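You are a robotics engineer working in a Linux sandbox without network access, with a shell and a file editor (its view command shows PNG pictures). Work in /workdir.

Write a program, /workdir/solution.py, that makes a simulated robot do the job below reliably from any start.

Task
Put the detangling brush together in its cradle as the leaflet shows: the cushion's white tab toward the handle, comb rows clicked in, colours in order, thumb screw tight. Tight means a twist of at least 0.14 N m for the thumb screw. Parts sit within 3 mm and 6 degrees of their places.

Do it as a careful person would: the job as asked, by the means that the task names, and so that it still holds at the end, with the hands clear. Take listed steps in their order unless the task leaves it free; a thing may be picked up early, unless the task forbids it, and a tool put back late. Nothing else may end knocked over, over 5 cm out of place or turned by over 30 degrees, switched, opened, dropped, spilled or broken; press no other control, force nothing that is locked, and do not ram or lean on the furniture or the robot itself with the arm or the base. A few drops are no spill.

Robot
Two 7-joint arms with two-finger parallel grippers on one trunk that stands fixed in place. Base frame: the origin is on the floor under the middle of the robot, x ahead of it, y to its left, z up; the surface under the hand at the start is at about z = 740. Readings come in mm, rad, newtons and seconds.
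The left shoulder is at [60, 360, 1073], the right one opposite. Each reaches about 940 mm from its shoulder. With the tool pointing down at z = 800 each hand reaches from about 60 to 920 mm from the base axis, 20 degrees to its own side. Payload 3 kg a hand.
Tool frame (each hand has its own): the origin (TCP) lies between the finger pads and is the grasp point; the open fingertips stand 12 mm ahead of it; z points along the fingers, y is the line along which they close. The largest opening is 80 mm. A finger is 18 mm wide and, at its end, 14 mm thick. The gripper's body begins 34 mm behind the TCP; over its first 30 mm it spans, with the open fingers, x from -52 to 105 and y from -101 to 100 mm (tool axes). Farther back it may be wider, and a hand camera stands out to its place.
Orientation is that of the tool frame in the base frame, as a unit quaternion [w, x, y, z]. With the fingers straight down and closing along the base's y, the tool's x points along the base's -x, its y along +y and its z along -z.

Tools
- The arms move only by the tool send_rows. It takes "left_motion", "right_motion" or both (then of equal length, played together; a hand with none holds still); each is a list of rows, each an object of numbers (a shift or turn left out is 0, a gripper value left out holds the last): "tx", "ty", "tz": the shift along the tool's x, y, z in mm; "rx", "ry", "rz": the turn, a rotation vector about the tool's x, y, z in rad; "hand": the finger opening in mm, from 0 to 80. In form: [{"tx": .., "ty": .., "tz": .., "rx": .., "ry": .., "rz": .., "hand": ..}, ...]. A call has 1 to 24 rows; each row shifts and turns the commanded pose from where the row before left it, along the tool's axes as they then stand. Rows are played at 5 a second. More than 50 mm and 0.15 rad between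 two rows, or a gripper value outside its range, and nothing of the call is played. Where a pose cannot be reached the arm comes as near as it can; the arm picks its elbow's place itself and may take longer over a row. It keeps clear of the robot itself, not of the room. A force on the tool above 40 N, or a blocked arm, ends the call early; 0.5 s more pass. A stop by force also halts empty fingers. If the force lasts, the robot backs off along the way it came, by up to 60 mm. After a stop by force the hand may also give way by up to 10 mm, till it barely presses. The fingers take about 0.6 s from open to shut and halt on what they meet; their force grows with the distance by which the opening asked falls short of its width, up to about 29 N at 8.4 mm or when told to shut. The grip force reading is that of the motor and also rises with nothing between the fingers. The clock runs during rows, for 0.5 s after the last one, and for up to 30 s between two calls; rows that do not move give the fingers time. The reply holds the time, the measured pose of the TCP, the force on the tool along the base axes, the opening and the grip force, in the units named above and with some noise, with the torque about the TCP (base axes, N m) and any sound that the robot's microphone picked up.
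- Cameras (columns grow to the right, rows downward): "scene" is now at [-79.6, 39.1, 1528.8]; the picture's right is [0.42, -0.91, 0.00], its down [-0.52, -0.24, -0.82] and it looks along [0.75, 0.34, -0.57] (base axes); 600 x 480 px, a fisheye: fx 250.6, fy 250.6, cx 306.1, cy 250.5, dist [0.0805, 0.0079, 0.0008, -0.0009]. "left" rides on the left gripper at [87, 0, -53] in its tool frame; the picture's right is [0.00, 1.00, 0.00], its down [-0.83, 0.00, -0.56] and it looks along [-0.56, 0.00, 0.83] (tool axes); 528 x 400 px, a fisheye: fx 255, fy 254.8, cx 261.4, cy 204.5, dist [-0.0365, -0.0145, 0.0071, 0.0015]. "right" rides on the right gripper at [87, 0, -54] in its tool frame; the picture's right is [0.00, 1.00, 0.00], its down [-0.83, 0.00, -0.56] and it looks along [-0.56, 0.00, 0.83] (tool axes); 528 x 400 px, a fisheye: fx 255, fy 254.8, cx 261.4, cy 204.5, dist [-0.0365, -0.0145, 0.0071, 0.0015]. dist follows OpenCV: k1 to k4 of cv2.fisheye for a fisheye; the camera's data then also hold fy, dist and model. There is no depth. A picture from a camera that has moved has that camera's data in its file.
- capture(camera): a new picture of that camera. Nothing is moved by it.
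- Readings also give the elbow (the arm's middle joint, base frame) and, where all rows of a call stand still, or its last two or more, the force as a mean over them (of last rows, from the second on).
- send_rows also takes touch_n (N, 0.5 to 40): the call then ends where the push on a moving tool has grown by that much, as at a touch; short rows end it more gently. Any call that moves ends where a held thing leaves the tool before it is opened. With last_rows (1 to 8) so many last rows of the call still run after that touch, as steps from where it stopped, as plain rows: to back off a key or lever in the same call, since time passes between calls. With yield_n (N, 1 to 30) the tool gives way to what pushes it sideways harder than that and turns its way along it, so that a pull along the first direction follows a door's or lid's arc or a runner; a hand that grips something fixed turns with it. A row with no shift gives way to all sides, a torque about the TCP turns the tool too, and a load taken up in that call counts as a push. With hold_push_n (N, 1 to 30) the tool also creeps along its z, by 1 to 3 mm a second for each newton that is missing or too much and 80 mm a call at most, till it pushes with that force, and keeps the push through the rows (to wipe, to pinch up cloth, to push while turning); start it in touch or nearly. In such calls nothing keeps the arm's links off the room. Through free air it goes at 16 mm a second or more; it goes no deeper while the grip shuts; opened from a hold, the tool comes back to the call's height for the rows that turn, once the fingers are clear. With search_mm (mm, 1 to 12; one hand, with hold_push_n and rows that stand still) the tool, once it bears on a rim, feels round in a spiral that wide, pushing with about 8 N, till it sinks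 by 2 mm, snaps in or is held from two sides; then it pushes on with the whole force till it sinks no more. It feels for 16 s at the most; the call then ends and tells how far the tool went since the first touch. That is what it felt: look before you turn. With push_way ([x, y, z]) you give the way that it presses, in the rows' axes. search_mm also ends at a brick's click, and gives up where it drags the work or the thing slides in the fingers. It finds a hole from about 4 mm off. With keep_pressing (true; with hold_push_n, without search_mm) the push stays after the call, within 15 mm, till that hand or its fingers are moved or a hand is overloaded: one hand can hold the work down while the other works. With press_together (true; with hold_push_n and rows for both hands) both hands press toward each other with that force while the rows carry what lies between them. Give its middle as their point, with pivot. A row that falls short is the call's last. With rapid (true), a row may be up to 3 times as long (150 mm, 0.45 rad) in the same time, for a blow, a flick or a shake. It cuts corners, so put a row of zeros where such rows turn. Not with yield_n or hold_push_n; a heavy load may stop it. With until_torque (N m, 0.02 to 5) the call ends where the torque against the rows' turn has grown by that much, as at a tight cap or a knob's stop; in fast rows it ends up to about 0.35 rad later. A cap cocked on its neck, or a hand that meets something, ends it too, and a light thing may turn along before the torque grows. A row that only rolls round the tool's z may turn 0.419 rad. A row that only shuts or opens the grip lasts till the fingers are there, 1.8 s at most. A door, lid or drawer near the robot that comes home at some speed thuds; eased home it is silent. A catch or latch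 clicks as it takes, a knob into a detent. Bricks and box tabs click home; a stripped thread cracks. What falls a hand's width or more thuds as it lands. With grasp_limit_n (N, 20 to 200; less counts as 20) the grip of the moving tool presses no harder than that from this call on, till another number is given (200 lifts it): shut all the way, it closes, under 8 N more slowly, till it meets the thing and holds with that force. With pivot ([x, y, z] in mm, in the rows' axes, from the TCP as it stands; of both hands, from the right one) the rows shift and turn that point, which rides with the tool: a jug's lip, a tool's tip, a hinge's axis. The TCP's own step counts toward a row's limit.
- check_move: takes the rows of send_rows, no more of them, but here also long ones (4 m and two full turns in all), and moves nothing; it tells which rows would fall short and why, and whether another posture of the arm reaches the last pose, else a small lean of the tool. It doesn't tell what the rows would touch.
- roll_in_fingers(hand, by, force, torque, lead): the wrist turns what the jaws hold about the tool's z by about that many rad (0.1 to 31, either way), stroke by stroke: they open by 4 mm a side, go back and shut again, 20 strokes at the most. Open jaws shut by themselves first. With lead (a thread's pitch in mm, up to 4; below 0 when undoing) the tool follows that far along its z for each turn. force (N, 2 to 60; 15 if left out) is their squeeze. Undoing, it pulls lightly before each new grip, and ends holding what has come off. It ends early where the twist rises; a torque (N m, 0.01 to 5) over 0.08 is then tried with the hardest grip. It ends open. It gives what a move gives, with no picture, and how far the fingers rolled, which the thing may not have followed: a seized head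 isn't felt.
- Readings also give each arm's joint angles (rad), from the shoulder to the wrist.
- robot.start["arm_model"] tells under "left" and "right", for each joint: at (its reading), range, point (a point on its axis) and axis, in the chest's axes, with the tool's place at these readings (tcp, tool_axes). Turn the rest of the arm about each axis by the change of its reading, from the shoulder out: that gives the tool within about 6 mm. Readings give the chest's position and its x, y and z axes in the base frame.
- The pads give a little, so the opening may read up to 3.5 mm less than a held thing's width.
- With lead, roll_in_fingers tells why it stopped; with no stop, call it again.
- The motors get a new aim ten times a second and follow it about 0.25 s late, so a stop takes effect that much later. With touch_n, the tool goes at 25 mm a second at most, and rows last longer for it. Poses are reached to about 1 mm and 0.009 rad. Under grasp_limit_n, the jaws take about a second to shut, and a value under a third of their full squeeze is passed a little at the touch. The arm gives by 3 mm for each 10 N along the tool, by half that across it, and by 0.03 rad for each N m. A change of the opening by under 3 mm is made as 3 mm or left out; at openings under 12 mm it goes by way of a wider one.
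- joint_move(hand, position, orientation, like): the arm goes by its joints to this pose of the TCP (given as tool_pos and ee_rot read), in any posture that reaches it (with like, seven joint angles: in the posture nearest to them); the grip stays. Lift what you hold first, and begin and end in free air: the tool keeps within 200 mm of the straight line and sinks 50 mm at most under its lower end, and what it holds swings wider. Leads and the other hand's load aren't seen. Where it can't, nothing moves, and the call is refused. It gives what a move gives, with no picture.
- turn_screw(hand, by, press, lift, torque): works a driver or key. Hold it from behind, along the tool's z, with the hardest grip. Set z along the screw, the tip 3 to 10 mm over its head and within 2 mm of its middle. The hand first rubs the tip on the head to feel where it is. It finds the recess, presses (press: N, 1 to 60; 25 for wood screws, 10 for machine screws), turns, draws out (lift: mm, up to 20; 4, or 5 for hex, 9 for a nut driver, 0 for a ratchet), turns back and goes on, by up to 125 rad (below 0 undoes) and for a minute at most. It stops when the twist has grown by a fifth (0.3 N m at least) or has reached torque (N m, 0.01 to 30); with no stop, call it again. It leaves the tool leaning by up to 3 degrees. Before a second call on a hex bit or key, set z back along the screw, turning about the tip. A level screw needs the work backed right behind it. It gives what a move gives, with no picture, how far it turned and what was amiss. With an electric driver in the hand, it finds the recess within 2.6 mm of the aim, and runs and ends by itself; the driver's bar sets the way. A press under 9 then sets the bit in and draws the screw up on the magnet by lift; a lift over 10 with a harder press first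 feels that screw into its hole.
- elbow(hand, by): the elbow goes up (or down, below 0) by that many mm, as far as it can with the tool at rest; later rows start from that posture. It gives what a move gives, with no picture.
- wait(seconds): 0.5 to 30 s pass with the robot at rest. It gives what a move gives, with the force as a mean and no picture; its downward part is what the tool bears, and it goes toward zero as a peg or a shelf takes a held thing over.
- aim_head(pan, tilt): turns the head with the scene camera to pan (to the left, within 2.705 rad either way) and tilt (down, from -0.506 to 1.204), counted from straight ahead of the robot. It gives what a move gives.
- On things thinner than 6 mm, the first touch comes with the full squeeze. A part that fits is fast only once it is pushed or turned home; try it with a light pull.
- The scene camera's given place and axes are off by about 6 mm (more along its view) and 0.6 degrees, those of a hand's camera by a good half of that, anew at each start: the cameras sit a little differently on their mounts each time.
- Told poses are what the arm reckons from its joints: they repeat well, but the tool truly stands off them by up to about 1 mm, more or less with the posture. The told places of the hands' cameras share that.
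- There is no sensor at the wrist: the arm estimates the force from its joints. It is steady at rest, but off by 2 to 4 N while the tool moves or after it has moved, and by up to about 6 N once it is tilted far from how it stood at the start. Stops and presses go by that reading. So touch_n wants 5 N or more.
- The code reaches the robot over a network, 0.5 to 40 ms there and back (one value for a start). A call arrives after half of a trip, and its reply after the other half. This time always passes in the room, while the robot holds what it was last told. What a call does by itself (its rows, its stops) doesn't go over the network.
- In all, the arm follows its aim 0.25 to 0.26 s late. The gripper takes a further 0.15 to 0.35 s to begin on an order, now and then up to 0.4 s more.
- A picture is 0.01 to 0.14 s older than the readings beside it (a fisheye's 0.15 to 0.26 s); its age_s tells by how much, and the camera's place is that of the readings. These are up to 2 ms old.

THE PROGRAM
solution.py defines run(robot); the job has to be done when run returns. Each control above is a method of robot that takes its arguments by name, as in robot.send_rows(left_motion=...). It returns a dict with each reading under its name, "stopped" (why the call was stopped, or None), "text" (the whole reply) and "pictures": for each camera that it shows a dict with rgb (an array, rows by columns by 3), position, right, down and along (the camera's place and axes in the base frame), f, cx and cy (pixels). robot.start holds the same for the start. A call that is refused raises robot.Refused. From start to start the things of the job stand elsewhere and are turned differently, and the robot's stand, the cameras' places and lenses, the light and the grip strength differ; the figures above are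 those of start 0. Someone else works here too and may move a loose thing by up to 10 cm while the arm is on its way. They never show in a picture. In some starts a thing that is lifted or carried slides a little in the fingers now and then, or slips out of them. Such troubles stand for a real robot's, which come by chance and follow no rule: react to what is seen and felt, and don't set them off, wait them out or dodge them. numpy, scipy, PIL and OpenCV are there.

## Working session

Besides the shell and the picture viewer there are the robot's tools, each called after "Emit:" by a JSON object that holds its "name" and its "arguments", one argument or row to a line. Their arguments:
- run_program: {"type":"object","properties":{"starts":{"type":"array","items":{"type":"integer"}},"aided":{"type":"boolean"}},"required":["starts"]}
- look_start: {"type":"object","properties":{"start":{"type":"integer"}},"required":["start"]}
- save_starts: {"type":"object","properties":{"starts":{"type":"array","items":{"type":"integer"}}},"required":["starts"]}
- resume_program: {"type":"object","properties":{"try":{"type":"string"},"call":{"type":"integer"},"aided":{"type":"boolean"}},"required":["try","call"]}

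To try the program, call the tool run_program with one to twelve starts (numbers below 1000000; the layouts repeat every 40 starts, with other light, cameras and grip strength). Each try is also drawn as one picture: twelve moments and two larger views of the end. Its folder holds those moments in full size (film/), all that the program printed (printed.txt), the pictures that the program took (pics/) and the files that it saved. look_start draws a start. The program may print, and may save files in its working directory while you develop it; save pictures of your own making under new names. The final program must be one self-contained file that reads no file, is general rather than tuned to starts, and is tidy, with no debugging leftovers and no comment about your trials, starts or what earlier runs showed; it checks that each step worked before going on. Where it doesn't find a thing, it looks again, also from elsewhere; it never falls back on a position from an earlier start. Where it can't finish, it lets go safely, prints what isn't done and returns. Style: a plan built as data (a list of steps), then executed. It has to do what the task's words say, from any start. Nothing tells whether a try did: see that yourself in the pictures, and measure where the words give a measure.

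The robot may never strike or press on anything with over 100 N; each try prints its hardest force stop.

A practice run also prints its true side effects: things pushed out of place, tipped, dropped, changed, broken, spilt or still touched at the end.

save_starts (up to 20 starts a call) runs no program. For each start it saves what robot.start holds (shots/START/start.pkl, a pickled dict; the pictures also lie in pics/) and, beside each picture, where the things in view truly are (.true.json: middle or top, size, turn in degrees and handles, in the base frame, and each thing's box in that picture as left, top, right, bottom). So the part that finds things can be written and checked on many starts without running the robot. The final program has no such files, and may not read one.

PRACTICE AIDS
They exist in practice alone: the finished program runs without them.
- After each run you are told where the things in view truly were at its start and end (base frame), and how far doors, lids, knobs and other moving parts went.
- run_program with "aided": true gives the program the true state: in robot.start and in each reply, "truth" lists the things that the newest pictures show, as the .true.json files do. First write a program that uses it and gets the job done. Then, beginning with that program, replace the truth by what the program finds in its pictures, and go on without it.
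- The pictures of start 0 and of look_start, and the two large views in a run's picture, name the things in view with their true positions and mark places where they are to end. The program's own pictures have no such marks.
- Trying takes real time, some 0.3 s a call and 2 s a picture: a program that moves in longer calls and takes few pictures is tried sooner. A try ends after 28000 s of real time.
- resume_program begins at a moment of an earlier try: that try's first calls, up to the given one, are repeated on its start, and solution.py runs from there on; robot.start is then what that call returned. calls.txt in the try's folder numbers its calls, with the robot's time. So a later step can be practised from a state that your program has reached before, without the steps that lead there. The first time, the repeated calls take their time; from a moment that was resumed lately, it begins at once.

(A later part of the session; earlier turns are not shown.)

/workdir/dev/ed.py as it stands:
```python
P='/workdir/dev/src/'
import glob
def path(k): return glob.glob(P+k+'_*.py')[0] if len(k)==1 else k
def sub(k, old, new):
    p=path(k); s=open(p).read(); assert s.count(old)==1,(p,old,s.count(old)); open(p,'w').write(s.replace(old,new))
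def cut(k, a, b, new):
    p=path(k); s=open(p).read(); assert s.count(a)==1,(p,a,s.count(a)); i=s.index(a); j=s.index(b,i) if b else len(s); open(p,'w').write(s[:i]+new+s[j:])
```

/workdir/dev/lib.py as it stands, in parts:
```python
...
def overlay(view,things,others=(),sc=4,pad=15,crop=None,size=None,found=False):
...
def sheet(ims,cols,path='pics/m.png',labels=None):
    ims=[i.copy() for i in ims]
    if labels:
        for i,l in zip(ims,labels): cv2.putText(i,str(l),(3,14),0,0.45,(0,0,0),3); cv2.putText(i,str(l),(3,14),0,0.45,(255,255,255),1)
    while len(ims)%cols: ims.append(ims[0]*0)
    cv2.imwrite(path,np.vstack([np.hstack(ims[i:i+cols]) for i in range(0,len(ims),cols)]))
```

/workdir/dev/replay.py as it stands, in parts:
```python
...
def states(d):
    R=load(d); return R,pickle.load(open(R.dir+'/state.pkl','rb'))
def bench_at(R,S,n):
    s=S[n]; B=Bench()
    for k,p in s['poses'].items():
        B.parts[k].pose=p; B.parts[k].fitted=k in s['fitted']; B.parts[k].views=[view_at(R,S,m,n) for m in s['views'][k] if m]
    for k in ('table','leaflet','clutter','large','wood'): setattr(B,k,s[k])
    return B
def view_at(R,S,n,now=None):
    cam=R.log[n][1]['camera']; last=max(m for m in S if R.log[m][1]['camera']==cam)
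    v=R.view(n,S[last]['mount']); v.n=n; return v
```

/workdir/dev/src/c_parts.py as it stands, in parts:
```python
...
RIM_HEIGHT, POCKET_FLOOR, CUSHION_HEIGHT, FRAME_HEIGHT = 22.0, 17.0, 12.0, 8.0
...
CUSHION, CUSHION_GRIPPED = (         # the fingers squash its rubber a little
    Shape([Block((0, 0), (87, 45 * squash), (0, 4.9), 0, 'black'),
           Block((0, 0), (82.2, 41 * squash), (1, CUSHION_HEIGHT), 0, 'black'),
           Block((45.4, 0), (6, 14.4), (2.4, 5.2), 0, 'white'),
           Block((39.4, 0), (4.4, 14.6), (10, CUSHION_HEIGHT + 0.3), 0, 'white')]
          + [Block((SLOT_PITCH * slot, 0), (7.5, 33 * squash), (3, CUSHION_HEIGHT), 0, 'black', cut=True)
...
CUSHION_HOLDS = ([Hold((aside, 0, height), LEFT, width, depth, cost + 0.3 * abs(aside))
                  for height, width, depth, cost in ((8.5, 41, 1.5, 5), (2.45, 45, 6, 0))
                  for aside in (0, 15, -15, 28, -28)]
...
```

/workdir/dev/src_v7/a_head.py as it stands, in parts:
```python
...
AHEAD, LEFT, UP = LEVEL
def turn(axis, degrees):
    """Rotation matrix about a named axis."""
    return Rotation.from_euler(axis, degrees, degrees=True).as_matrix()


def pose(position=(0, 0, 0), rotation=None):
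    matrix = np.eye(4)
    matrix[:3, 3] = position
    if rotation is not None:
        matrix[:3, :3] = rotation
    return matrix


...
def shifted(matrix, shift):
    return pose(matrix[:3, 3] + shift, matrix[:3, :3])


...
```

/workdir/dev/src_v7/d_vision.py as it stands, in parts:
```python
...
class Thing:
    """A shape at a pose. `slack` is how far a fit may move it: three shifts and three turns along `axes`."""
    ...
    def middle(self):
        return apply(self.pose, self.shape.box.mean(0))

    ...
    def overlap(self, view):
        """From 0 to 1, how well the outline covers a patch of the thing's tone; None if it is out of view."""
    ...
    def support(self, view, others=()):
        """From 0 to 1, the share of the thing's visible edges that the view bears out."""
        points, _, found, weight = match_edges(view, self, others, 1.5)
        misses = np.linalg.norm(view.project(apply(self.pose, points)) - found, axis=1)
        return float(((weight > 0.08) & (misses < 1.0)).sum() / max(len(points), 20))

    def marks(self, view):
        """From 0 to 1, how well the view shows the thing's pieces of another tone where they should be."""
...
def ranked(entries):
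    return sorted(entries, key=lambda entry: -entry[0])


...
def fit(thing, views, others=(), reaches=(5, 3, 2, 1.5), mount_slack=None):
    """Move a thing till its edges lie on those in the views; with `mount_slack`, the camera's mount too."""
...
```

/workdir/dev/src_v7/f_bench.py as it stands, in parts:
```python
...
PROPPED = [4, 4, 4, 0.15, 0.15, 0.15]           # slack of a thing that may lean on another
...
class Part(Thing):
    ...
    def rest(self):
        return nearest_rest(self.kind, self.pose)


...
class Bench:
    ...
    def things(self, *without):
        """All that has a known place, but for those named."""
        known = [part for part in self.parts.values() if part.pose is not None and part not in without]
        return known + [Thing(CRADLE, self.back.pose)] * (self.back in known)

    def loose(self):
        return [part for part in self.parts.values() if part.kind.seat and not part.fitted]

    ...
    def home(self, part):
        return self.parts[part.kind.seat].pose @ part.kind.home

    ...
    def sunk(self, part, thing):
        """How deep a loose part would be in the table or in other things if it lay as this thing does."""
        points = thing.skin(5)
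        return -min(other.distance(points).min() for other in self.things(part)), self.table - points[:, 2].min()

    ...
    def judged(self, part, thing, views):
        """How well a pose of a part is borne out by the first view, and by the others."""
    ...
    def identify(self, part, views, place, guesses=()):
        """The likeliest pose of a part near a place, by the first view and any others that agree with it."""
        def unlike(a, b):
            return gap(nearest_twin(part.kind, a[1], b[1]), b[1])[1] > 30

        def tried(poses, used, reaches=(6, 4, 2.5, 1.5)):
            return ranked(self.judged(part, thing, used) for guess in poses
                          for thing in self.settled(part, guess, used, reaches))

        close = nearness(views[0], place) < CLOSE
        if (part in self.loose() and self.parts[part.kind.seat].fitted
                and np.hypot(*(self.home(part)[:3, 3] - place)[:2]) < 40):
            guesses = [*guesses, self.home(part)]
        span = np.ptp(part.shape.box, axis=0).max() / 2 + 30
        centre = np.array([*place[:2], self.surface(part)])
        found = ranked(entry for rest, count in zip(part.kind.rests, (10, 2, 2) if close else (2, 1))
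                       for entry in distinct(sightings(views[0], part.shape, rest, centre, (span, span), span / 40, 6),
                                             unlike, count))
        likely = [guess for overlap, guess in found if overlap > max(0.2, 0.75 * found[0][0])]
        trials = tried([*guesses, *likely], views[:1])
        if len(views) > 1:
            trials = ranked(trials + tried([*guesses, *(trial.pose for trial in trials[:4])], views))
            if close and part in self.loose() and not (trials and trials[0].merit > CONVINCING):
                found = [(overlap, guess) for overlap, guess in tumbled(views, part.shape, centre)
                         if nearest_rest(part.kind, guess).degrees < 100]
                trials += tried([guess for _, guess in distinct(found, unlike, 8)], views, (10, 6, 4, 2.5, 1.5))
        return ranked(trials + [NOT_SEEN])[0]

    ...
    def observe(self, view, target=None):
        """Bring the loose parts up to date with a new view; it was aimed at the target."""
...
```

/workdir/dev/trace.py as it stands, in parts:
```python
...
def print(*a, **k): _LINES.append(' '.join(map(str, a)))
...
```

View /workdir/pics/m.png

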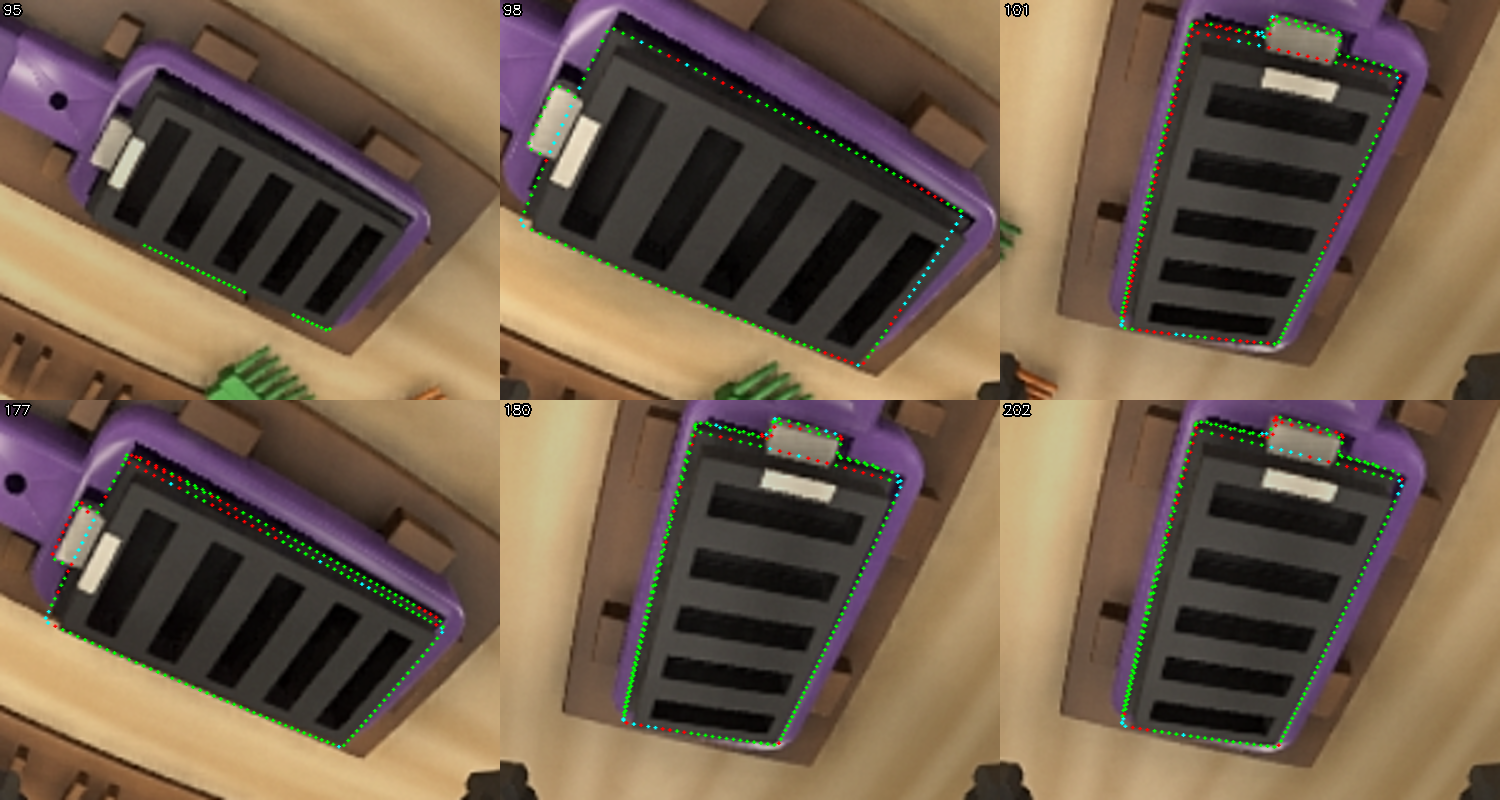

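```bash
cd /workdir && sed -n '1,15p;61,400p' dev/src/g_plan.py
```

```text
# ---------------------------------------------------------------- choosing the next move

LOW_CLUTTER, TALL_CLUTTER = 42.0, 150.0     # heights taken for things outside the kit; large ones may be tall
MARGINS = 5.0, 3.5, 2.5, 1.5                # room on each side of a finger, the most wished for first
PITCHES = 0, 10, -10, 20, -20, 30, -30
TIP_FROM, TIP_TO = 51, -35                  # the pitches between which the hand can tip a part on the table
STEEP_YAWS = 90, 75, 105, 60, 120           # the right hand's yaws at such a pitch
TOPPLES = turn('y', -108), turn('x', 40), turn('x', -40)      # the hand's swings that right an overturned cushion
STAGE, SIDING = (-170, -130), (-150, 160)   # from the brush: where parts are turned, and where they are put aside

# A move takes a part by `grasp` (the tool's pose in the part's frame) from the pose `origin` to the pose `goal`.
Move = namedtuple('Move', 'purpose part arm grasp width margin origin goal')



class Planner:
    """Finds the move that brings one part nearer to its place, with the other things lying as they do now."""

    def __init__(self, bench, arms, part, *without):
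        self.bench, self.arms, self.part, self.kind = bench, arms, part, part.kind
        self.others = bench.things(part, *without)
        self.relief = Relief(bench, self.others)

    @cached_property
    def loose_relief(self):
        return Relief(self.bench, [thing for thing in self.others if thing in self.bench.loose()])

    def grasps(self, where, holds, pitches):
        """The ways to take the part at `where` that have reach and room, the best first, as moves with no goal."""
        options = []
        for hold, flip, pitch in product(holds, (1, -1), pitches):
            tool = grasp_pose(where, hold, flip, pitch)
            steep = pitch > max(PITCHES)
            if tool is None or steep and abs(wrap(yaw_and_lean(tool[:3, :3])[0] - STEEP_YAWS[0])) > 40:
                continue
            grasp = inverse(where) @ tool
            cost = (hold.cost + 0.25 * abs(pitch) + 0.6 * hold.width * abs(tool[2, 1])
                    + 15 * sum(near(grasp, other, 6, 15) for other in self.part.failed))
            for number, arm in enumerate(self.arms[:1] if steep else self.arms):
                if arm.reaches(tool):
                    handy = cost + 4 * number + abs(arm.twist(tool) + 45 * arm.side) / 90
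                    options += [(3 * margin - handy, Move(None, self.part, arm, grasp, hold.width, margin, where, None))
                                for margin in (MARGINS[:1] if steep else MARGINS)]
        return (move for _, move in ranked(options) if self.has_room(where, move, move.margin))

    def has_room(self, where, move, margin):
        return self.relief.room(where @ move.grasp, move.width + 2 * move.margin, margin) > 0.5

    def fitting(self, where):
        """Straight into its seat, with the camera over the brush's handle if the part allows."""
        rest = nearest_rest(self.kind, where)
        if rest.number != self.kind.ready or rest.degrees > 12:
            return None
        homes = [self.bench.home(self.part) @ pose(rotation=twin) for twin in twins(self.kind.symmetry)]
        for move in self.grasps(where, [self.kind.hold], [self.kind.pitch]):
            goal = max(homes, key=lambda home: (home @ move.grasp)[:3, 0] @ self.bench.back.pose[:3, 0])
            tool = goal @ move.grasp
            if tool[2, 2] < -0.7 and move.arm.reaches(tool) and self.loose_relief.room(tool, move.width + 8, 3.5) > 0.5:
                return move._replace(purpose='fit', goal=goal)

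    def swung(self, move, swing):
        """The part's pose on the table at its old place, after a turn of the hand about the tool's axes."""
        place = [*apply(move.origin, self.kind.shape.box.mean(0))[:2], self.bench.table]
        return resting(self.kind.shape, (move.origin @ move.grasp)[:3, :3] @ swing @ move.grasp[:3, :3].T, place)

    def tipping(self, where):
        """A quarter turn about the line of the fingers, toward the way of lying from which it is fitted."""
        now = nearest_rest(self.kind, where)
        if now.number == self.kind.ready or now.degrees > 12:
            return None
        for move in self.grasps(where, [hold for hold in self.kind.holds if hold.cost < 15], [TIP_FROM]):
            goal = self.swung(move, turn('y', TIP_TO - TIP_FROM))
            then, tool = nearest_rest(self.kind, goal), goal @ move.grasp
            if then.degrees < 8 and then.number in {self.kind.ready, 0} - {now.number} and move.arm.reaches(tool):
                room = self.relief.room(tool, move.width + 16, move.margin)
                if room > 0.5:
                    return move._replace(purpose='tip', goal=goal)
                if room > -7 and then.number != self.kind.ready:
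                    return move._replace(purpose='shift', goal=shifted(goal, UP * (1 - room)))

    def toppling(self, where):
        """For an overturned cushion with room round it: onto an edge from which it falls the right way up."""
        shape = self.kind.shape
        if shape is not CUSHION or where[2, 2] > 0.4 or self.relief.clearance(apply(where, shape.skin[0]), 45) < -3:
            return None
        for move in self.grasps(where, self.kind.holds, (TIP_FROM, 0)):
            for goal in (self.swung(move, swing) for swing in TOPPLES):
                tool = goal @ move.grasp
                if (goal[2, 2] > 0.28 and move.arm.reaches(tool)
                        and self.relief.room(tool, move.width + 10, move.margin) > 0.5):
                    return move._replace(purpose='shift', goal=goal)

    def onward(self, where):
        return self.fitting(where) or self.tipping(where) or self.toppling(where)

    def free_poses(self, where, offset, level=True):
        """Poses on free wood near an offset from the brush, those with most room first.

        The part lies in the way that is nearest to `where` or, if it is not to be level, is tilted as it is there.
        """
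        wished = self.bench.back.pose[:3, 3] + [*offset, 0]
        places = (wished + lattice(np.arange(-60, 101, 20), np.arange(-160, 161, 20), 0)).reshape(-1, 3)
        free = cv2.distanceTransform((self.relief.maps[0] < self.bench.table + 1).astype(np.uint8), cv2.DIST_L2, 3)
        merits = np.minimum(free[self.relief.cells(places)], 125) - 0.15 * np.linalg.norm(places - wished, axis=1)
        entries = [(merit, place) for merit, place in zip(merits, places) if self.bench.on_wood(place) > 50]
        if level:
            rest = nearest_rest(self.kind, where)
            rotation = self.kind.rests[rest.number] @ rest.pose[:3, :3].T @ where[:3, :3]
            yaws = STEEP_YAWS if self.kind.symmetry < 360 else (-90, -45, -135, 0, 180)
        else:
            rotation, yaws = where[:3, :3], (0, 45, -45)
        poses = [resting(self.kind.shape, turn('z', yaw) @ rotation, place)
                 for _, place in distinct(entries, lambda a, b: np.linalg.norm(a[1] - b[1]) > 30, 8) for yaw in yaws]
        return [goal for goal in poses if self.relief.clearance(apply(goal, self.kind.shape.skin[0]), 8) > -1]

    def placing(self, moves, goals):
        """The first of these moves that can end at one of these poses, or a few mm over it."""
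        for move, goal in ((move, goal) for move in moves for goal in goals):
            if move.arm.reaches(goal @ move.grasp):
                room = self.relief.room(goal @ move.grasp, move.width + 10, MARGINS[0])
                if room > -5:
                    return move._replace(purpose='shift', goal=shifted(goal, UP * max(0.0, 1 - room)))

    def shifting(self, offset):
        """To a free place, if possible one from which it can go on."""
        where = self.part.pose
        moves = list(islice(self.grasps(where, self.kind.holds, PITCHES), 40))
        goals = self.free_poses(where, offset) if moves else []
        return (self.placing(moves, [goal for goal in goals if offset == STAGE and self.onward(goal)])
                or self.placing(moves, goals) or self.placing(moves, self.free_poses(where, offset, level=False)))

    def dragging(self):
        """Over the table under the shut fingertips, to a place where there is room to take it."""
        where, skin = self.part.pose, self.part.skin()
        top = skin[skin[:, 2] > skin[:, 2].max() - 1.5]
        spot = apply(inverse(where), top[np.linalg.norm(top - top.mean(0), axis=1).argmin()])
        presses = [Hold(spot, turn('z', yaw) @ LEFT @ where[:3, :3], 0, 0, 0) for yaw in range(0, 180, 15)]
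        presses = list(islice(self.grasps(where, presses, PITCHES), 20))
        core = skin - 1.5 * unit((skin - self.part.middle) * (1, 1, 0))     # at a pinch it may graze other things
        for margin, length, yaw in product((3, 0), (30, 55, 80, 110, 145, 180), range(0, 360, 15)):
            steps = [turn('z', yaw) @ self.bench.back.pose[:3, 0] * by for by in range(length, 0, -5)]
            path = [shifted(where, step) for step in steps]
            if (all(self.relief.clearance(core + step, margin) > -1.5 for step in steps)
                    and self.bench.on_wood(path[0][:3, 3]) > 25
                    and any(move.margin == MARGINS[0] and self.has_room(path[0], move, 10)
                            for move in self.grasps(path[0], self.kind.holds, PITCHES[:3]))):
                for move in presses:
                    if all(move.arm.reaches(at @ move.grasp) and self.has_room(at, move, move.margin) for at in path):
                        return move._replace(purpose='drag', goal=path[0])

    def best(self):
        return self.onward(self.part.pose) or self.shifting(STAGE)


def next_move(bench, arms, part):
    """A move for the part, or one that first takes away what lies on it, on its seat or in the way."""
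    def put_aside(parts):
        return next(filter(None, (Planner(bench, arms, other).shifting(SIDING) for other in parts)), None)

    def within(distance):
        return [other for other in sorted(distances, key=distances.get) if distances[other] < distance]

    distances = {other: part.distance(other.skin(5)).min() for other in bench.loose()
                 if other is not part and other.pose is not None}
    leaning = [other for other in within(1) if other.rest.degrees > 5]
    planner = Planner(bench, arms, part)
    return (put_aside(other for other in within(np.inf) if other in leaning or bench.on_brush(other))
            or planner.best()
            or put_aside(other for other in within(60) if Planner(bench, arms, part, other).best())
            or planner.dragging()
            or put_aside(within(120)))
```

```bash
cd /workdir && cat dev/stress.py; cat > /tmp/v2.py <<'EOF'
from replay import *
def show(tag,B,c,t,vs):
    o=B.things(c); t.slack=np.array(PROPPED)
    print('  ',tag,t.middle.round(1),'tilt %.0f'%np.degrees(np.arccos(t.pose[2,2])),'merit %.2f'%B.judged(c,t,vs).merit,'ov',[round(t.overlap(v),2) for v in vs],'marks',[round(t.marks(v),2) for v in vs],'sup',[round(t.support(v,o),2) for v in vs],'sunk',np.round(B.sunk(c,t),1))
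R,S=states('035_start136')
for a,b,nxt in ((98,101,104),(177,180,189)):
    B=bench_at(R,S,nxt); c=B.parts['cushion']; vs=[view_at(R,S,b),view_at(R,S,a)]
    print(b); show('chosen',B,c,Thing(CUSHION,c.pose),vs)
    flip=pose([0,0,12],turn('x',180))
    for tag,g in (('home',B.home(c)),('home+3',shifted(B.home(c),UP*3)),('flipped',c.pose@flip),('flipped+3',shifted(c.pose@flip,UP*3))):
        t=fit(Thing(CUSHION,g,PROPPED),vs,B.things(c),(6,4,2.5,1.5)); show(tag,B,c,t,vs)
EOF
./py /tmp/v2.py; grep -l "cushion \[.*\] r1/" runs/*/trace.txt
```

```text
# ======== dev stress: drop parts over the brush ========
_rng = None; _dropped = set()
_insert = Job.insert
def _insert2(j):
    global _rng
    if _rng is None: _rng = np.random.default_rng(int(abs(j.robot.start['right_tool_pos'][0] * 977 + j.arms[0].mount[0] * 1e4)) + STRESS_SEED)
    name = j.held.part.name
    if name not in _dropped and _rng.random() < STRESS.get(name, STRESS['row']):
        _dropped.add(name)
        off = np.array([_rng.uniform(-35, 8), _rng.uniform(-25, 25), 0]) * _rng.choice([0.15, 1, 1])
        j.travel(shifted(j.held.goal @ j.held.grasp, off + UP * _rng.uniform(42, 50)))
        j.arm.grip(j.held.width + 10); j.arm.send(REST * 3); j.arm.move(shifted(j.arm.aim, UP * 20)); j.arm.grip(0)
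        raise Stopped(f'DROPPED at {off.round()}')
    _dropped.add(name)
    _insert(j)
Job.insert = _insert2
STRESS_SEED = 0
STRESS = {'cushion': 0.6, 'row': 0.4, 'frame': 0.7, 'thumb screw': 0.7}
101
   chosen [593.4 -33.  763.1] tilt 173 merit 2.18 ov [0.86, 0.85] marks [0.45, 0.61] sup [0.55, 0.66] sunk [  3.4 -13.6]
   home [592.7 -32.6 767. ] tilt 5 merit 3.06 ov [0.86, 0.84] marks [0.63, 0.81] sup [0.9, 0.89] sunk [  1.3 -16.7]
   home+3 [592.7 -32.6 767. ] tilt 5 merit 3.06 ov [0.86, 0.84] marks [0.63, 0.81] sup [0.9, 0.9] sunk [  1.3 -16.7]
   flipped [592.7 -32.6 767. ] tilt 5 merit 3.07 ov [0.86, 0.84] marks [0.63, 0.81] sup [0.9, 0.9] sunk [  1.3 -16.7]
   flipped+3 [592.7 -32.6 767. ] tilt 5 merit 3.07 ov [0.86, 0.84] marks [0.63, 0.81] sup [0.9, 0.9] sunk [  1.3 -16.7]
180
   chosen [593.1 -33.9 764.6] tilt 176 merit 2.49 ov [0.86, 0.72] marks [0.42, 0.49] sup [0.79, 0.66] sunk [  1.5 -15.5]
   home [592.5 -33.1 767.8] tilt 5 merit 2.98 ov [0.86, 0.73] marks [0.65, 0.67] sup [0.91, 0.88] sunk [  1.1 -17.4]
   home+3 [592.5 -33.1 767.8] tilt 5 merit 2.99 ov [0.86, 0.73] marks [0.65, 0.67] sup [0.92, 0.88] sunk [  1.1 -17.4]
   flipped [592.5 -33.1 767.8] tilt 5 merit 2.99 ov [0.86, 0.73] marks [0.65, 0.67] sup [0.92, 0.88] sunk [  1.1 -17.4]
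   flipped+3 [592.5 -33.1 767.8] tilt 5 merit 2.99 ov [0.86, 0.73] marks [0.65, 0.67] sup [0.92, 0.88] sunk [  1.1 -17.4]
runs/024_start45/trace.txt
runs/026_start63/trace.txt
runs/027_start82/trace.txt
runs/035_start136/trace.txt
```

```bash
cd /workdir && ./py dev/obstest.py '0[23][3-7]_start*' odd cushion > /tmp/before.txt 2>&1; cat > /tmp/e4.py <<'EOF'
from ed import sub, cut
sub('f', """        if (part in self.loose() and self.parts[part.kind.seat].fitted
""", """        if (part in self.loose() and self.parts[part.kind.seat] not in self.loose()
""")
sub('f', """        trials = tried([*guesses, *likely], views[:1])
""", """        trials = tried([*guesses, *likely], views[:1])
        if part.shape is CUSHION and trials:    # its outline is much the same either way up
            trials = ranked(trials + tried([trials[0].pose @ pose(UP * CUSHION_HEIGHT, turn('x', 180))], views[:1]))
""")
sub('c', "((8.5, 41, 1.5, 5), (2.45, 45, 6, 0))", "((8.5, 41, 1.5, 5), (2.45, 45, 6, 0), (2.45, 45, 2.5, 9))")
EOF
./py /tmp/e4.py; awk 'length>120' dev/src/*.py; ./py dev/obstest.py '0[23][3-7]_start*' odd cushion > /tmp/after.txt 2>&1; echo BEFORE; cat /tmp/before.txt; echo AFTER; cat /tmp/after.txt
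```

```text
BEFORE
025_start48 110 cushion err [-1.  -0.5 -0.1] tilt 1/0 z 763.0 nv 1 merit 2.72 1.3s 
026_start61 103 cushion err [0.7 0.2 1.4] tilt 1/0 z 763.0 nv 1 merit 2.47 2.6s 
027_start82 93 cushion err [-1.4 -0.2 -0.4] tilt 0/0 z 768.0 nv 2 merit 2.84 5.9s 
027_start82 96 cushion err [-1.5 -0.1 -0.3] tilt 0/0 z 768.0 nv 3 merit 2.92 3.7s 
027_start82 99 cushion err [-1.5 -0.1 -0.2] tilt 0/0 z 768.0 nv 3 merit 2.87 9.4s 
027_start83 111 cushion err [-0.8 -1.5  1.4] tilt 1/0 z 763.0 nv 1 merit 2.48 3.4s 
Traceback (most recent call last):
  File "/workdir/dev/obstest.py", line 25, in <module>
    for R,S,n,k,t in cases(d):
                     ~~~~~^^^
  File "/workdir/dev/obstest.py", line 6, in cases
    R,S=states(d)
        ~~~~~~^^^
  File "/workdir/dev/replay.py", line 40, in states
    R=load(d); return R,pickle.load(open(R.dir+'/state.pkl','rb'))
  File "/workdir/dev/replay.py", line 7, in load
    L=pickle.load(open(d+'/log.pkl','rb'))
                  ~~~~^^^^^^^^^^^^^^^^^^^
FileNotFoundError: [Errno 2] No such file or directory: '/workdir/runs/033_start123/log.pkl'
AFTER
025_start48 110 cushion err [-1.  -0.5 -0.1] tilt 1/0 z 763.0 nv 1 merit 2.72 1.5s 
026_start61 103 cushion err [0.7 0.2 1.4] tilt 1/0 z 763.0 nv 1 merit 2.47 2.9s 
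027_start82 93 cushion err [-1.4 -0.2 -0.4] tilt 0/0 z 768.0 nv 2 merit 2.84 7.0s 
027_start82 96 cushion err [-1.5 -0.1 -0.3] tilt 0/0 z 768.0 nv 3 merit 2.92 4.6s 
027_start82 99 cushion err [-1.5 -0.1 -0.2] tilt 0/0 z 768.0 nv 3 merit 2.87 11.2s 
027_start83 111 cushion err [-0.8 -1.5  1.4] tilt 1/0 z 763.0 nv 1 merit 2.48 4.1s 
Traceback (most recent call last):
  File "/workdir/dev/obstest.py", line 25, in <module>
    for R,S,n,k,t in cases(d):
                     ~~~~~^^^
  File "/workdir/dev/obstest.py", line 6, in cases
    R,S=states(d)
        ~~~~~~^^^
  File "/workdir/dev/replay.py", line 40, in states
    R=load(d); return R,pickle.load(open(R.dir+'/state.pkl','rb'))
  File "/workdir/dev/replay.py", line 7, in load
    L=pickle.load(open(d+'/log.pkl','rb'))
                  ~~~~^^^^^^^^^^^^^^^^^^^
FileNotFoundError: [Errno 2] No such file or directory: '/workdir/runs/033_start123/log.pkl'
```

```bash
cd /workdir && grep -h -B9 -A6 "frame did not go home" runs/035_*/trace.txt | cut -c1-230; grep -h -B4 -A6 "^lay the held part down" runs/035_*/trace.txt | cut -c1-230
```

```text
   #462 inspect -> frame [723.8 103.5 744.8] r0/0 ov 0.83 sup 0.84 nv3 err [0.8 0.5 0.8] ttilt 0
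#462 t759 approach fit left w56 m5.0 lean 0 frame [723.8 103.5 744.8] r0/0 ov 0.83 sup 0.84 nv3 err [0.8 0.5 0.8] ttilt 0
   #469 pick -> op 54.7
   #474 sight: inhand [-0.28 -0.22 -0.01] [ 0.3 -0.2 -0. ] back [-0.66 -1.04] seat [-0.1   0.01] home [590.9 -37.2 776.8]
   #478 sight: inhand [ 0.08 -0.1   0.13] [ 0.  -0.1  0. ] back [-0.01  0.42] seat [-0.  0.] home [590.8 -37.  776.9]
      #480 send_rows {'touch_n': 6.0} [590.7, -37.3, 780.7] F [0.3, -0.7, 2.0] op 54.7 ['stopped in row 11 (left hand): TOUCH']
   #480 enters -> (0, 0) z 3.8
      #481 send_rows {'hold_push_n': 10.0, 'search_mm': 3} [592.0, -35.7, 780.2] F [-0.4, 1.9, 10.4] op 54.7 ['the left tool went since the first touch: [1.0, 1.7, -0.2]']
      #482 send_rows {'hold_push_n': 20.0} [592.1, -36.2, 780.2] F [-3.6, 3.6, 20.8] op 54.7 []
lay the frame on: the frame did not go home
#482 t806 lay_back op 54.7 held True
      #486 send_rows {} [473.1, -118.3, 823.2] F [1.2, 0.6, 1.9] op 0.0 ['stopped in row 4 (left hand): the held thing left the tool']
lay the held part down: the left arm was stopped: stopped in row 4 (left hand): the held thing left the tool; the commanded pose is now the measured one
#490 t818 seek frame
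   #493 seek -> frame [516.2 -94.2 744.8] r0/0 ov 0.77 sup 0.72 nv1 err [0.2 0.8 0.8] ttilt 0
   #500 inspect -> frame [516.4 -94.  744.8] r0/0 ov 0.84 sup 0.78 nv3 err [0.4 1.  0.8] ttilt 0
      #482 send_rows {'hold_push_n': 20.0} [592.1, -36.2, 780.2] F [-3.6, 3.6, 20.8] op 54.7 []
lay the frame on: the frame did not go home
#482 t806 lay_back op 54.7 held True
      #486 send_rows {} [473.1, -118.3, 823.2] F [1.2, 0.6, 1.9] op 0.0 ['stopped in row 4 (left hand): the held thing left the tool']
lay the held part down: the left arm was stopped: stopped in row 4 (left hand): the held thing left the tool; the commanded pose is now the measured one
#490 t818 seek frame
   #493 seek -> frame [516.2 -94.2 744.8] r0/0 ov 0.77 sup 0.72 nv1 err [0.2 0.8 0.8] ttilt 0
   #500 inspect -> frame [516.4 -94.  744.8] r0/0 ov 0.84 sup 0.78 nv3 err [0.4 1.  0.8] ttilt 0
#500 t830 approach shift right w10.3 m5.0 lean 0 frame [516.4 -94.  744.8] r0/0 ov 0.84 sup 0.78 nv3 err [0.4 1.  0.8] ttilt 0
   #508 pick -> op 9.0
#514 t855 approach fit right w56 m5.0 lean 0 frame [ 421.  -161.9  744.8] r0/0  err [1.  0.1 0.8] ttilt 0
```

```bash
cd /workdir && for g in 035_start136 024_start45 023_start45 '022_start*'; do ./py dev/obstest.py "$g" odd cushion 2>&1 | tail -14; done; ./py dev/obstest.py '035_start13[0-3]' all cushion | tail -5
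```

```text
035_start136 98 cushion err [-0.1  0.3  0.8] tilt 5/5 z 766.0 nv 2 merit 3.17 4.1s 
035_start136 101 cushion err [-0.3  0.2  1.1] tilt 5/5 z 766.0 nv 3 merit 3.12 10.1s 
035_start136 177 cushion err [-0.2  0.   1.5] tilt 5/5 z 766.0 nv 2 merit 3.00 4.1s 
035_start136 180 cushion err [-0.5 -0.1  1.8] tilt 5/5 z 766.0 nv 2 merit 3.07 3.6s 
bad 0 of 4 merit pct [3.   3.02 3.05 3.1 ]
bad 0 of 0 merit pct 
bad 0 of 0 merit pct 
022_start37 95 cushion err [ 0.1 -0.8 -0.1] tilt 0/0 z 768.0 nv 2 merit 3.35 8.2s 
022_start37 98 cushion err [-0.1 -0.8  0.2] tilt 1/0 z 768.0 nv 3 merit 3.23 4.5s 
022_start37 101 cushion err [ 0.  -0.8  0.2] tilt 0/0 z 768.0 nv 3 merit 3.21 4.5s 
022_start38 100 cushion err [ 0.4 -0.4 -0.2] tilt 0/0 z 763.0 nv 2 merit 3.24 3.6s 
022_start38 103 cushion err [ 0.2 -0.5  0.3] tilt 1/0 z 763.0 nv 3 merit 3.04 4.3s 
022_start38 106 cushion err [ 0.2 -0.8  1.2] tilt 1/0 z 763.0 nv 3 merit 2.91 4.6s 
022_start39 142 cushion err [ 3.8  3.  -3.2] tilt 9/18 z 764.0 nv 2 merit 2.36 4.3s WRONG
022_start39 145 cushion err [0.3 1.4 0.5] tilt 19/18 z 764.0 nv 3 merit 3.22 3.8s 
022_start39 148 cushion err [0.1 1.5 0.4] tilt 18/18 z 764.0 nv 3 merit 3.16 4.4s 
022_start44 91 cushion err [-0.1  0.7 -0.5] tilt 6/7 z 767.0 nv 2 merit 3.05 4.0s 
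022_start44 94 cushion err [-0.7  0.5 -0.1] tilt 7/7 z 767.0 nv 3 merit 3.09 4.2s 
022_start44 97 cushion err [-0.7  0.7 -0.5] tilt 8/7 z 767.0 nv 3 merit 3.09 4.4s 
022_start44 100 cushion err [-0.7  0.7 -0.4] tilt 7/7 z 767.0 nv 3 merit 2.88 4.9s 
bad 2 of 34 merit pct [2.34 2.88 3.   3.09]
035_start130 78 cushion err [-3.1 -3.   0.3] tilt 180/0 z 746.0 nv 1 merit 1.71 5.5s WRONG
bad 1 of 16 merit pct [2.9  2.98 3.04 3.06]
```

```bash
cd /workdir && grep -n -m8 "cushion" runs/035_start130/trace.txt | cut -c1-200; for g in 024_start45 023_start45; do ./py dev/obstest.py "$g" all cushion 2>&1 | tail -6; done; cat > /tmp/v3.py <<'EOF'
from replay import *
R,S=states('035_start130')
print([(n,S[n]['caller']) for n in S if 65<n<100]); ims=[]
for n in [n for n in S if 65<n<90][:4]:
    B=bench_at(R,S,n); v=view_at(R,S,n); c=B.parts['cushion']; B.observe(v,c)
    print(n,c.middle.round(1),c.rest.number,len(c.views),S[n]['truth']['brush cushion']['centre'])
    ims.append(overlay(v,[c],B.things(c),crop=(0,0,527,399),size=(660,500)))
sheet(ims,2,'pics/m.png')
EOF
./py /tmp/v3.py
```

```text
6:     cushion [787.4 -78.3 746.4] r0/0 ov 0.85 sup 0.84 nv3 err [ 0.4 -0.3  0.4] ttilt 0
14:   #73 inspect -> cushion [788.3 -78.3 746.3] r0/0 ov 0.88 sup 0.86 nv2 err [ 1.3 -0.3  0.3] ttilt 0
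15:#73 t113 approach drag right w0 m5.0 lean 0 cushion [788.3 -78.3 746.3] r0/0 ov 0.88 sup 0.86 nv2 err [ 1.3 -0.3  0.3] ttilt 0
16:   #78 approach -> REPLAN cushion [773.2 -35.4 746.4] r0/0 ov 0.75 sup 0.42 nv1 err [-1.8 -7.4  0.4] ttilt 0
17:#78 t124 approach drag right w0 m5.0 lean 0 cushion [773.2 -35.4 746.4] r0/0 ov 0.75 sup 0.42 nv1 err [-1.8 -7.4  0.4] ttilt 0
18:   #81 approach -> REPLAN cushion [775.8 -28.1 746.3] r0/0 ov 0.88 sup 0.76 nv1 err [ 0.8 -0.1  0.3] ttilt 0
19:#81 t133 approach drag right w0 m5.0 lean 0 cushion [775.8 -28.1 746.3] r0/0 ov 0.88 sup 0.76 nv1 err [ 0.8 -0.1  0.3] ttilt 0
22:   #96 inspect -> cushion [761.9 -10.5 746.3] r0/0 ov 0.90 sup 0.88 nv2 err [ 0.9 -0.5  0.3] ttilt 0
bad 0 of 8 merit pct [2.6  2.66 2.79 3.1 ]
023_start45 98 cushion err [15.6 23.9  0. ] tilt 0/0 z 746.0 nv 1 merit 1.31 5.2s WRONG
bad 1 of 10 merit pct [2.48 2.73 3.01 3.1 ]
[(68, 'look_near'), (73, 'look_near'), (78, 'approach'), (81, 'approach'), (84, 'approach'), (93, 'look_near'), (96, 'look_near'), (99, 'approach')]
68 [788.  -78.4 746.3] 0 1 [787.0, -78.0, 746.0]
73 [788.3 -78.3 746.3] 0 2 [787.0, -78.0, 746.0]
78 [771.9 -31.  746.3] 1 1 [775.0, -28.0, 746.0]
81 [775.8 -28.1 746.3] 0 1 [775.0, -28.0, 746.0]
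```

View /workdir/pics/m.png

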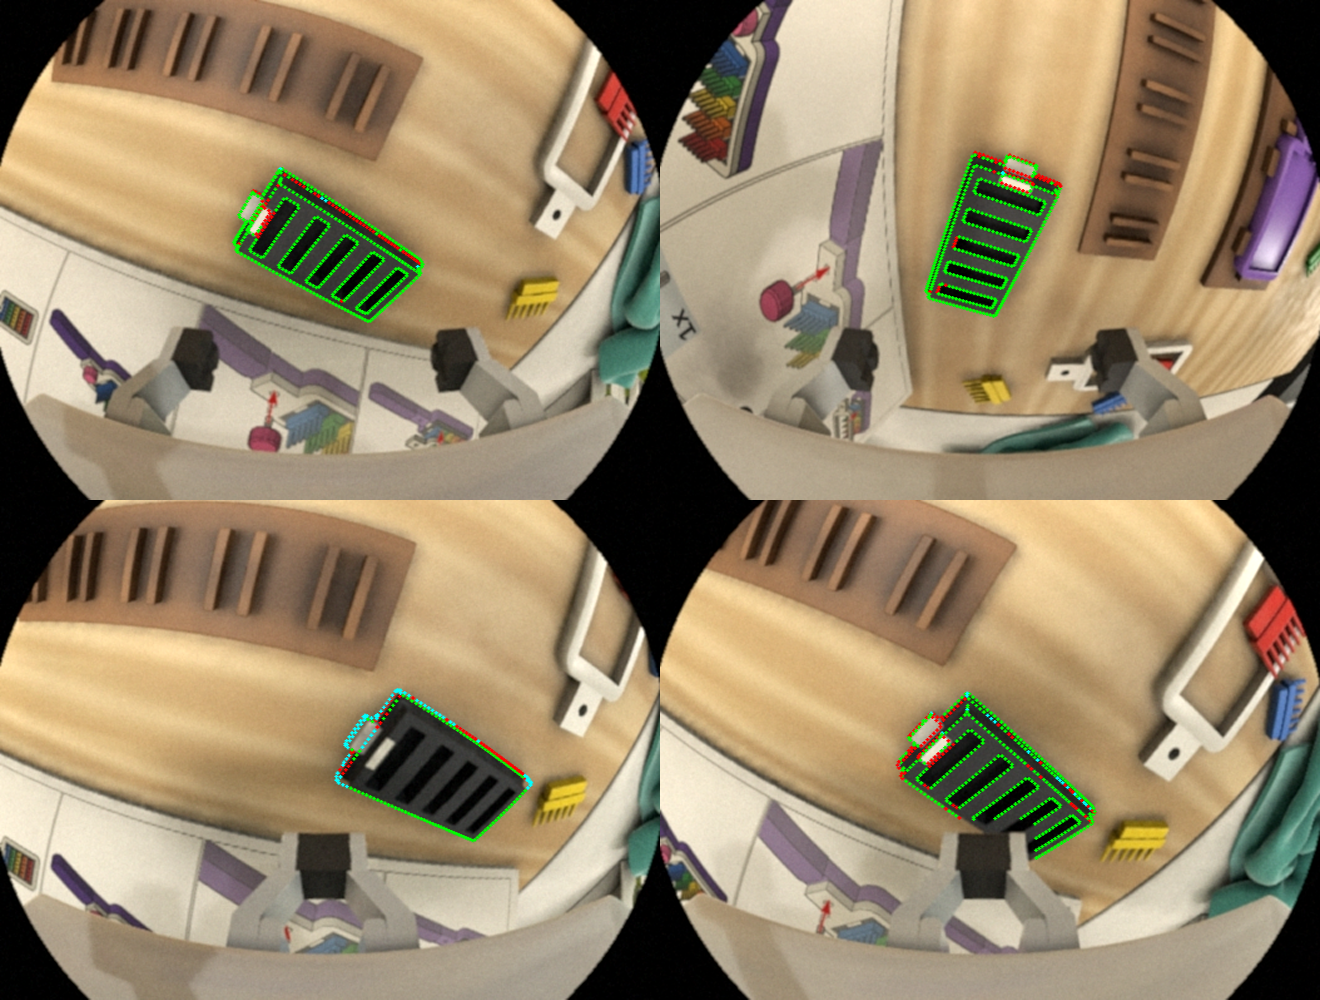

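```bash
cd /workdir && wc -l dev/src/* && cat dev/build.sh
```

```text
   89 dev/src/a_head.py
  200 dev/src/b_shapes.py
  122 dev/src/c_parts.py
  319 dev/src/d_vision.py
  131 dev/src/e_arm.py
  289 dev/src/f_bench.py
  217 dev/src/g_plan.py
  442 dev/src/h_job.py
 1809 total
#!/bin/bash
# usage: build.sh [extra files appended]
cd /workdir; cat dev/src/*.py "$@" > solution.py
```

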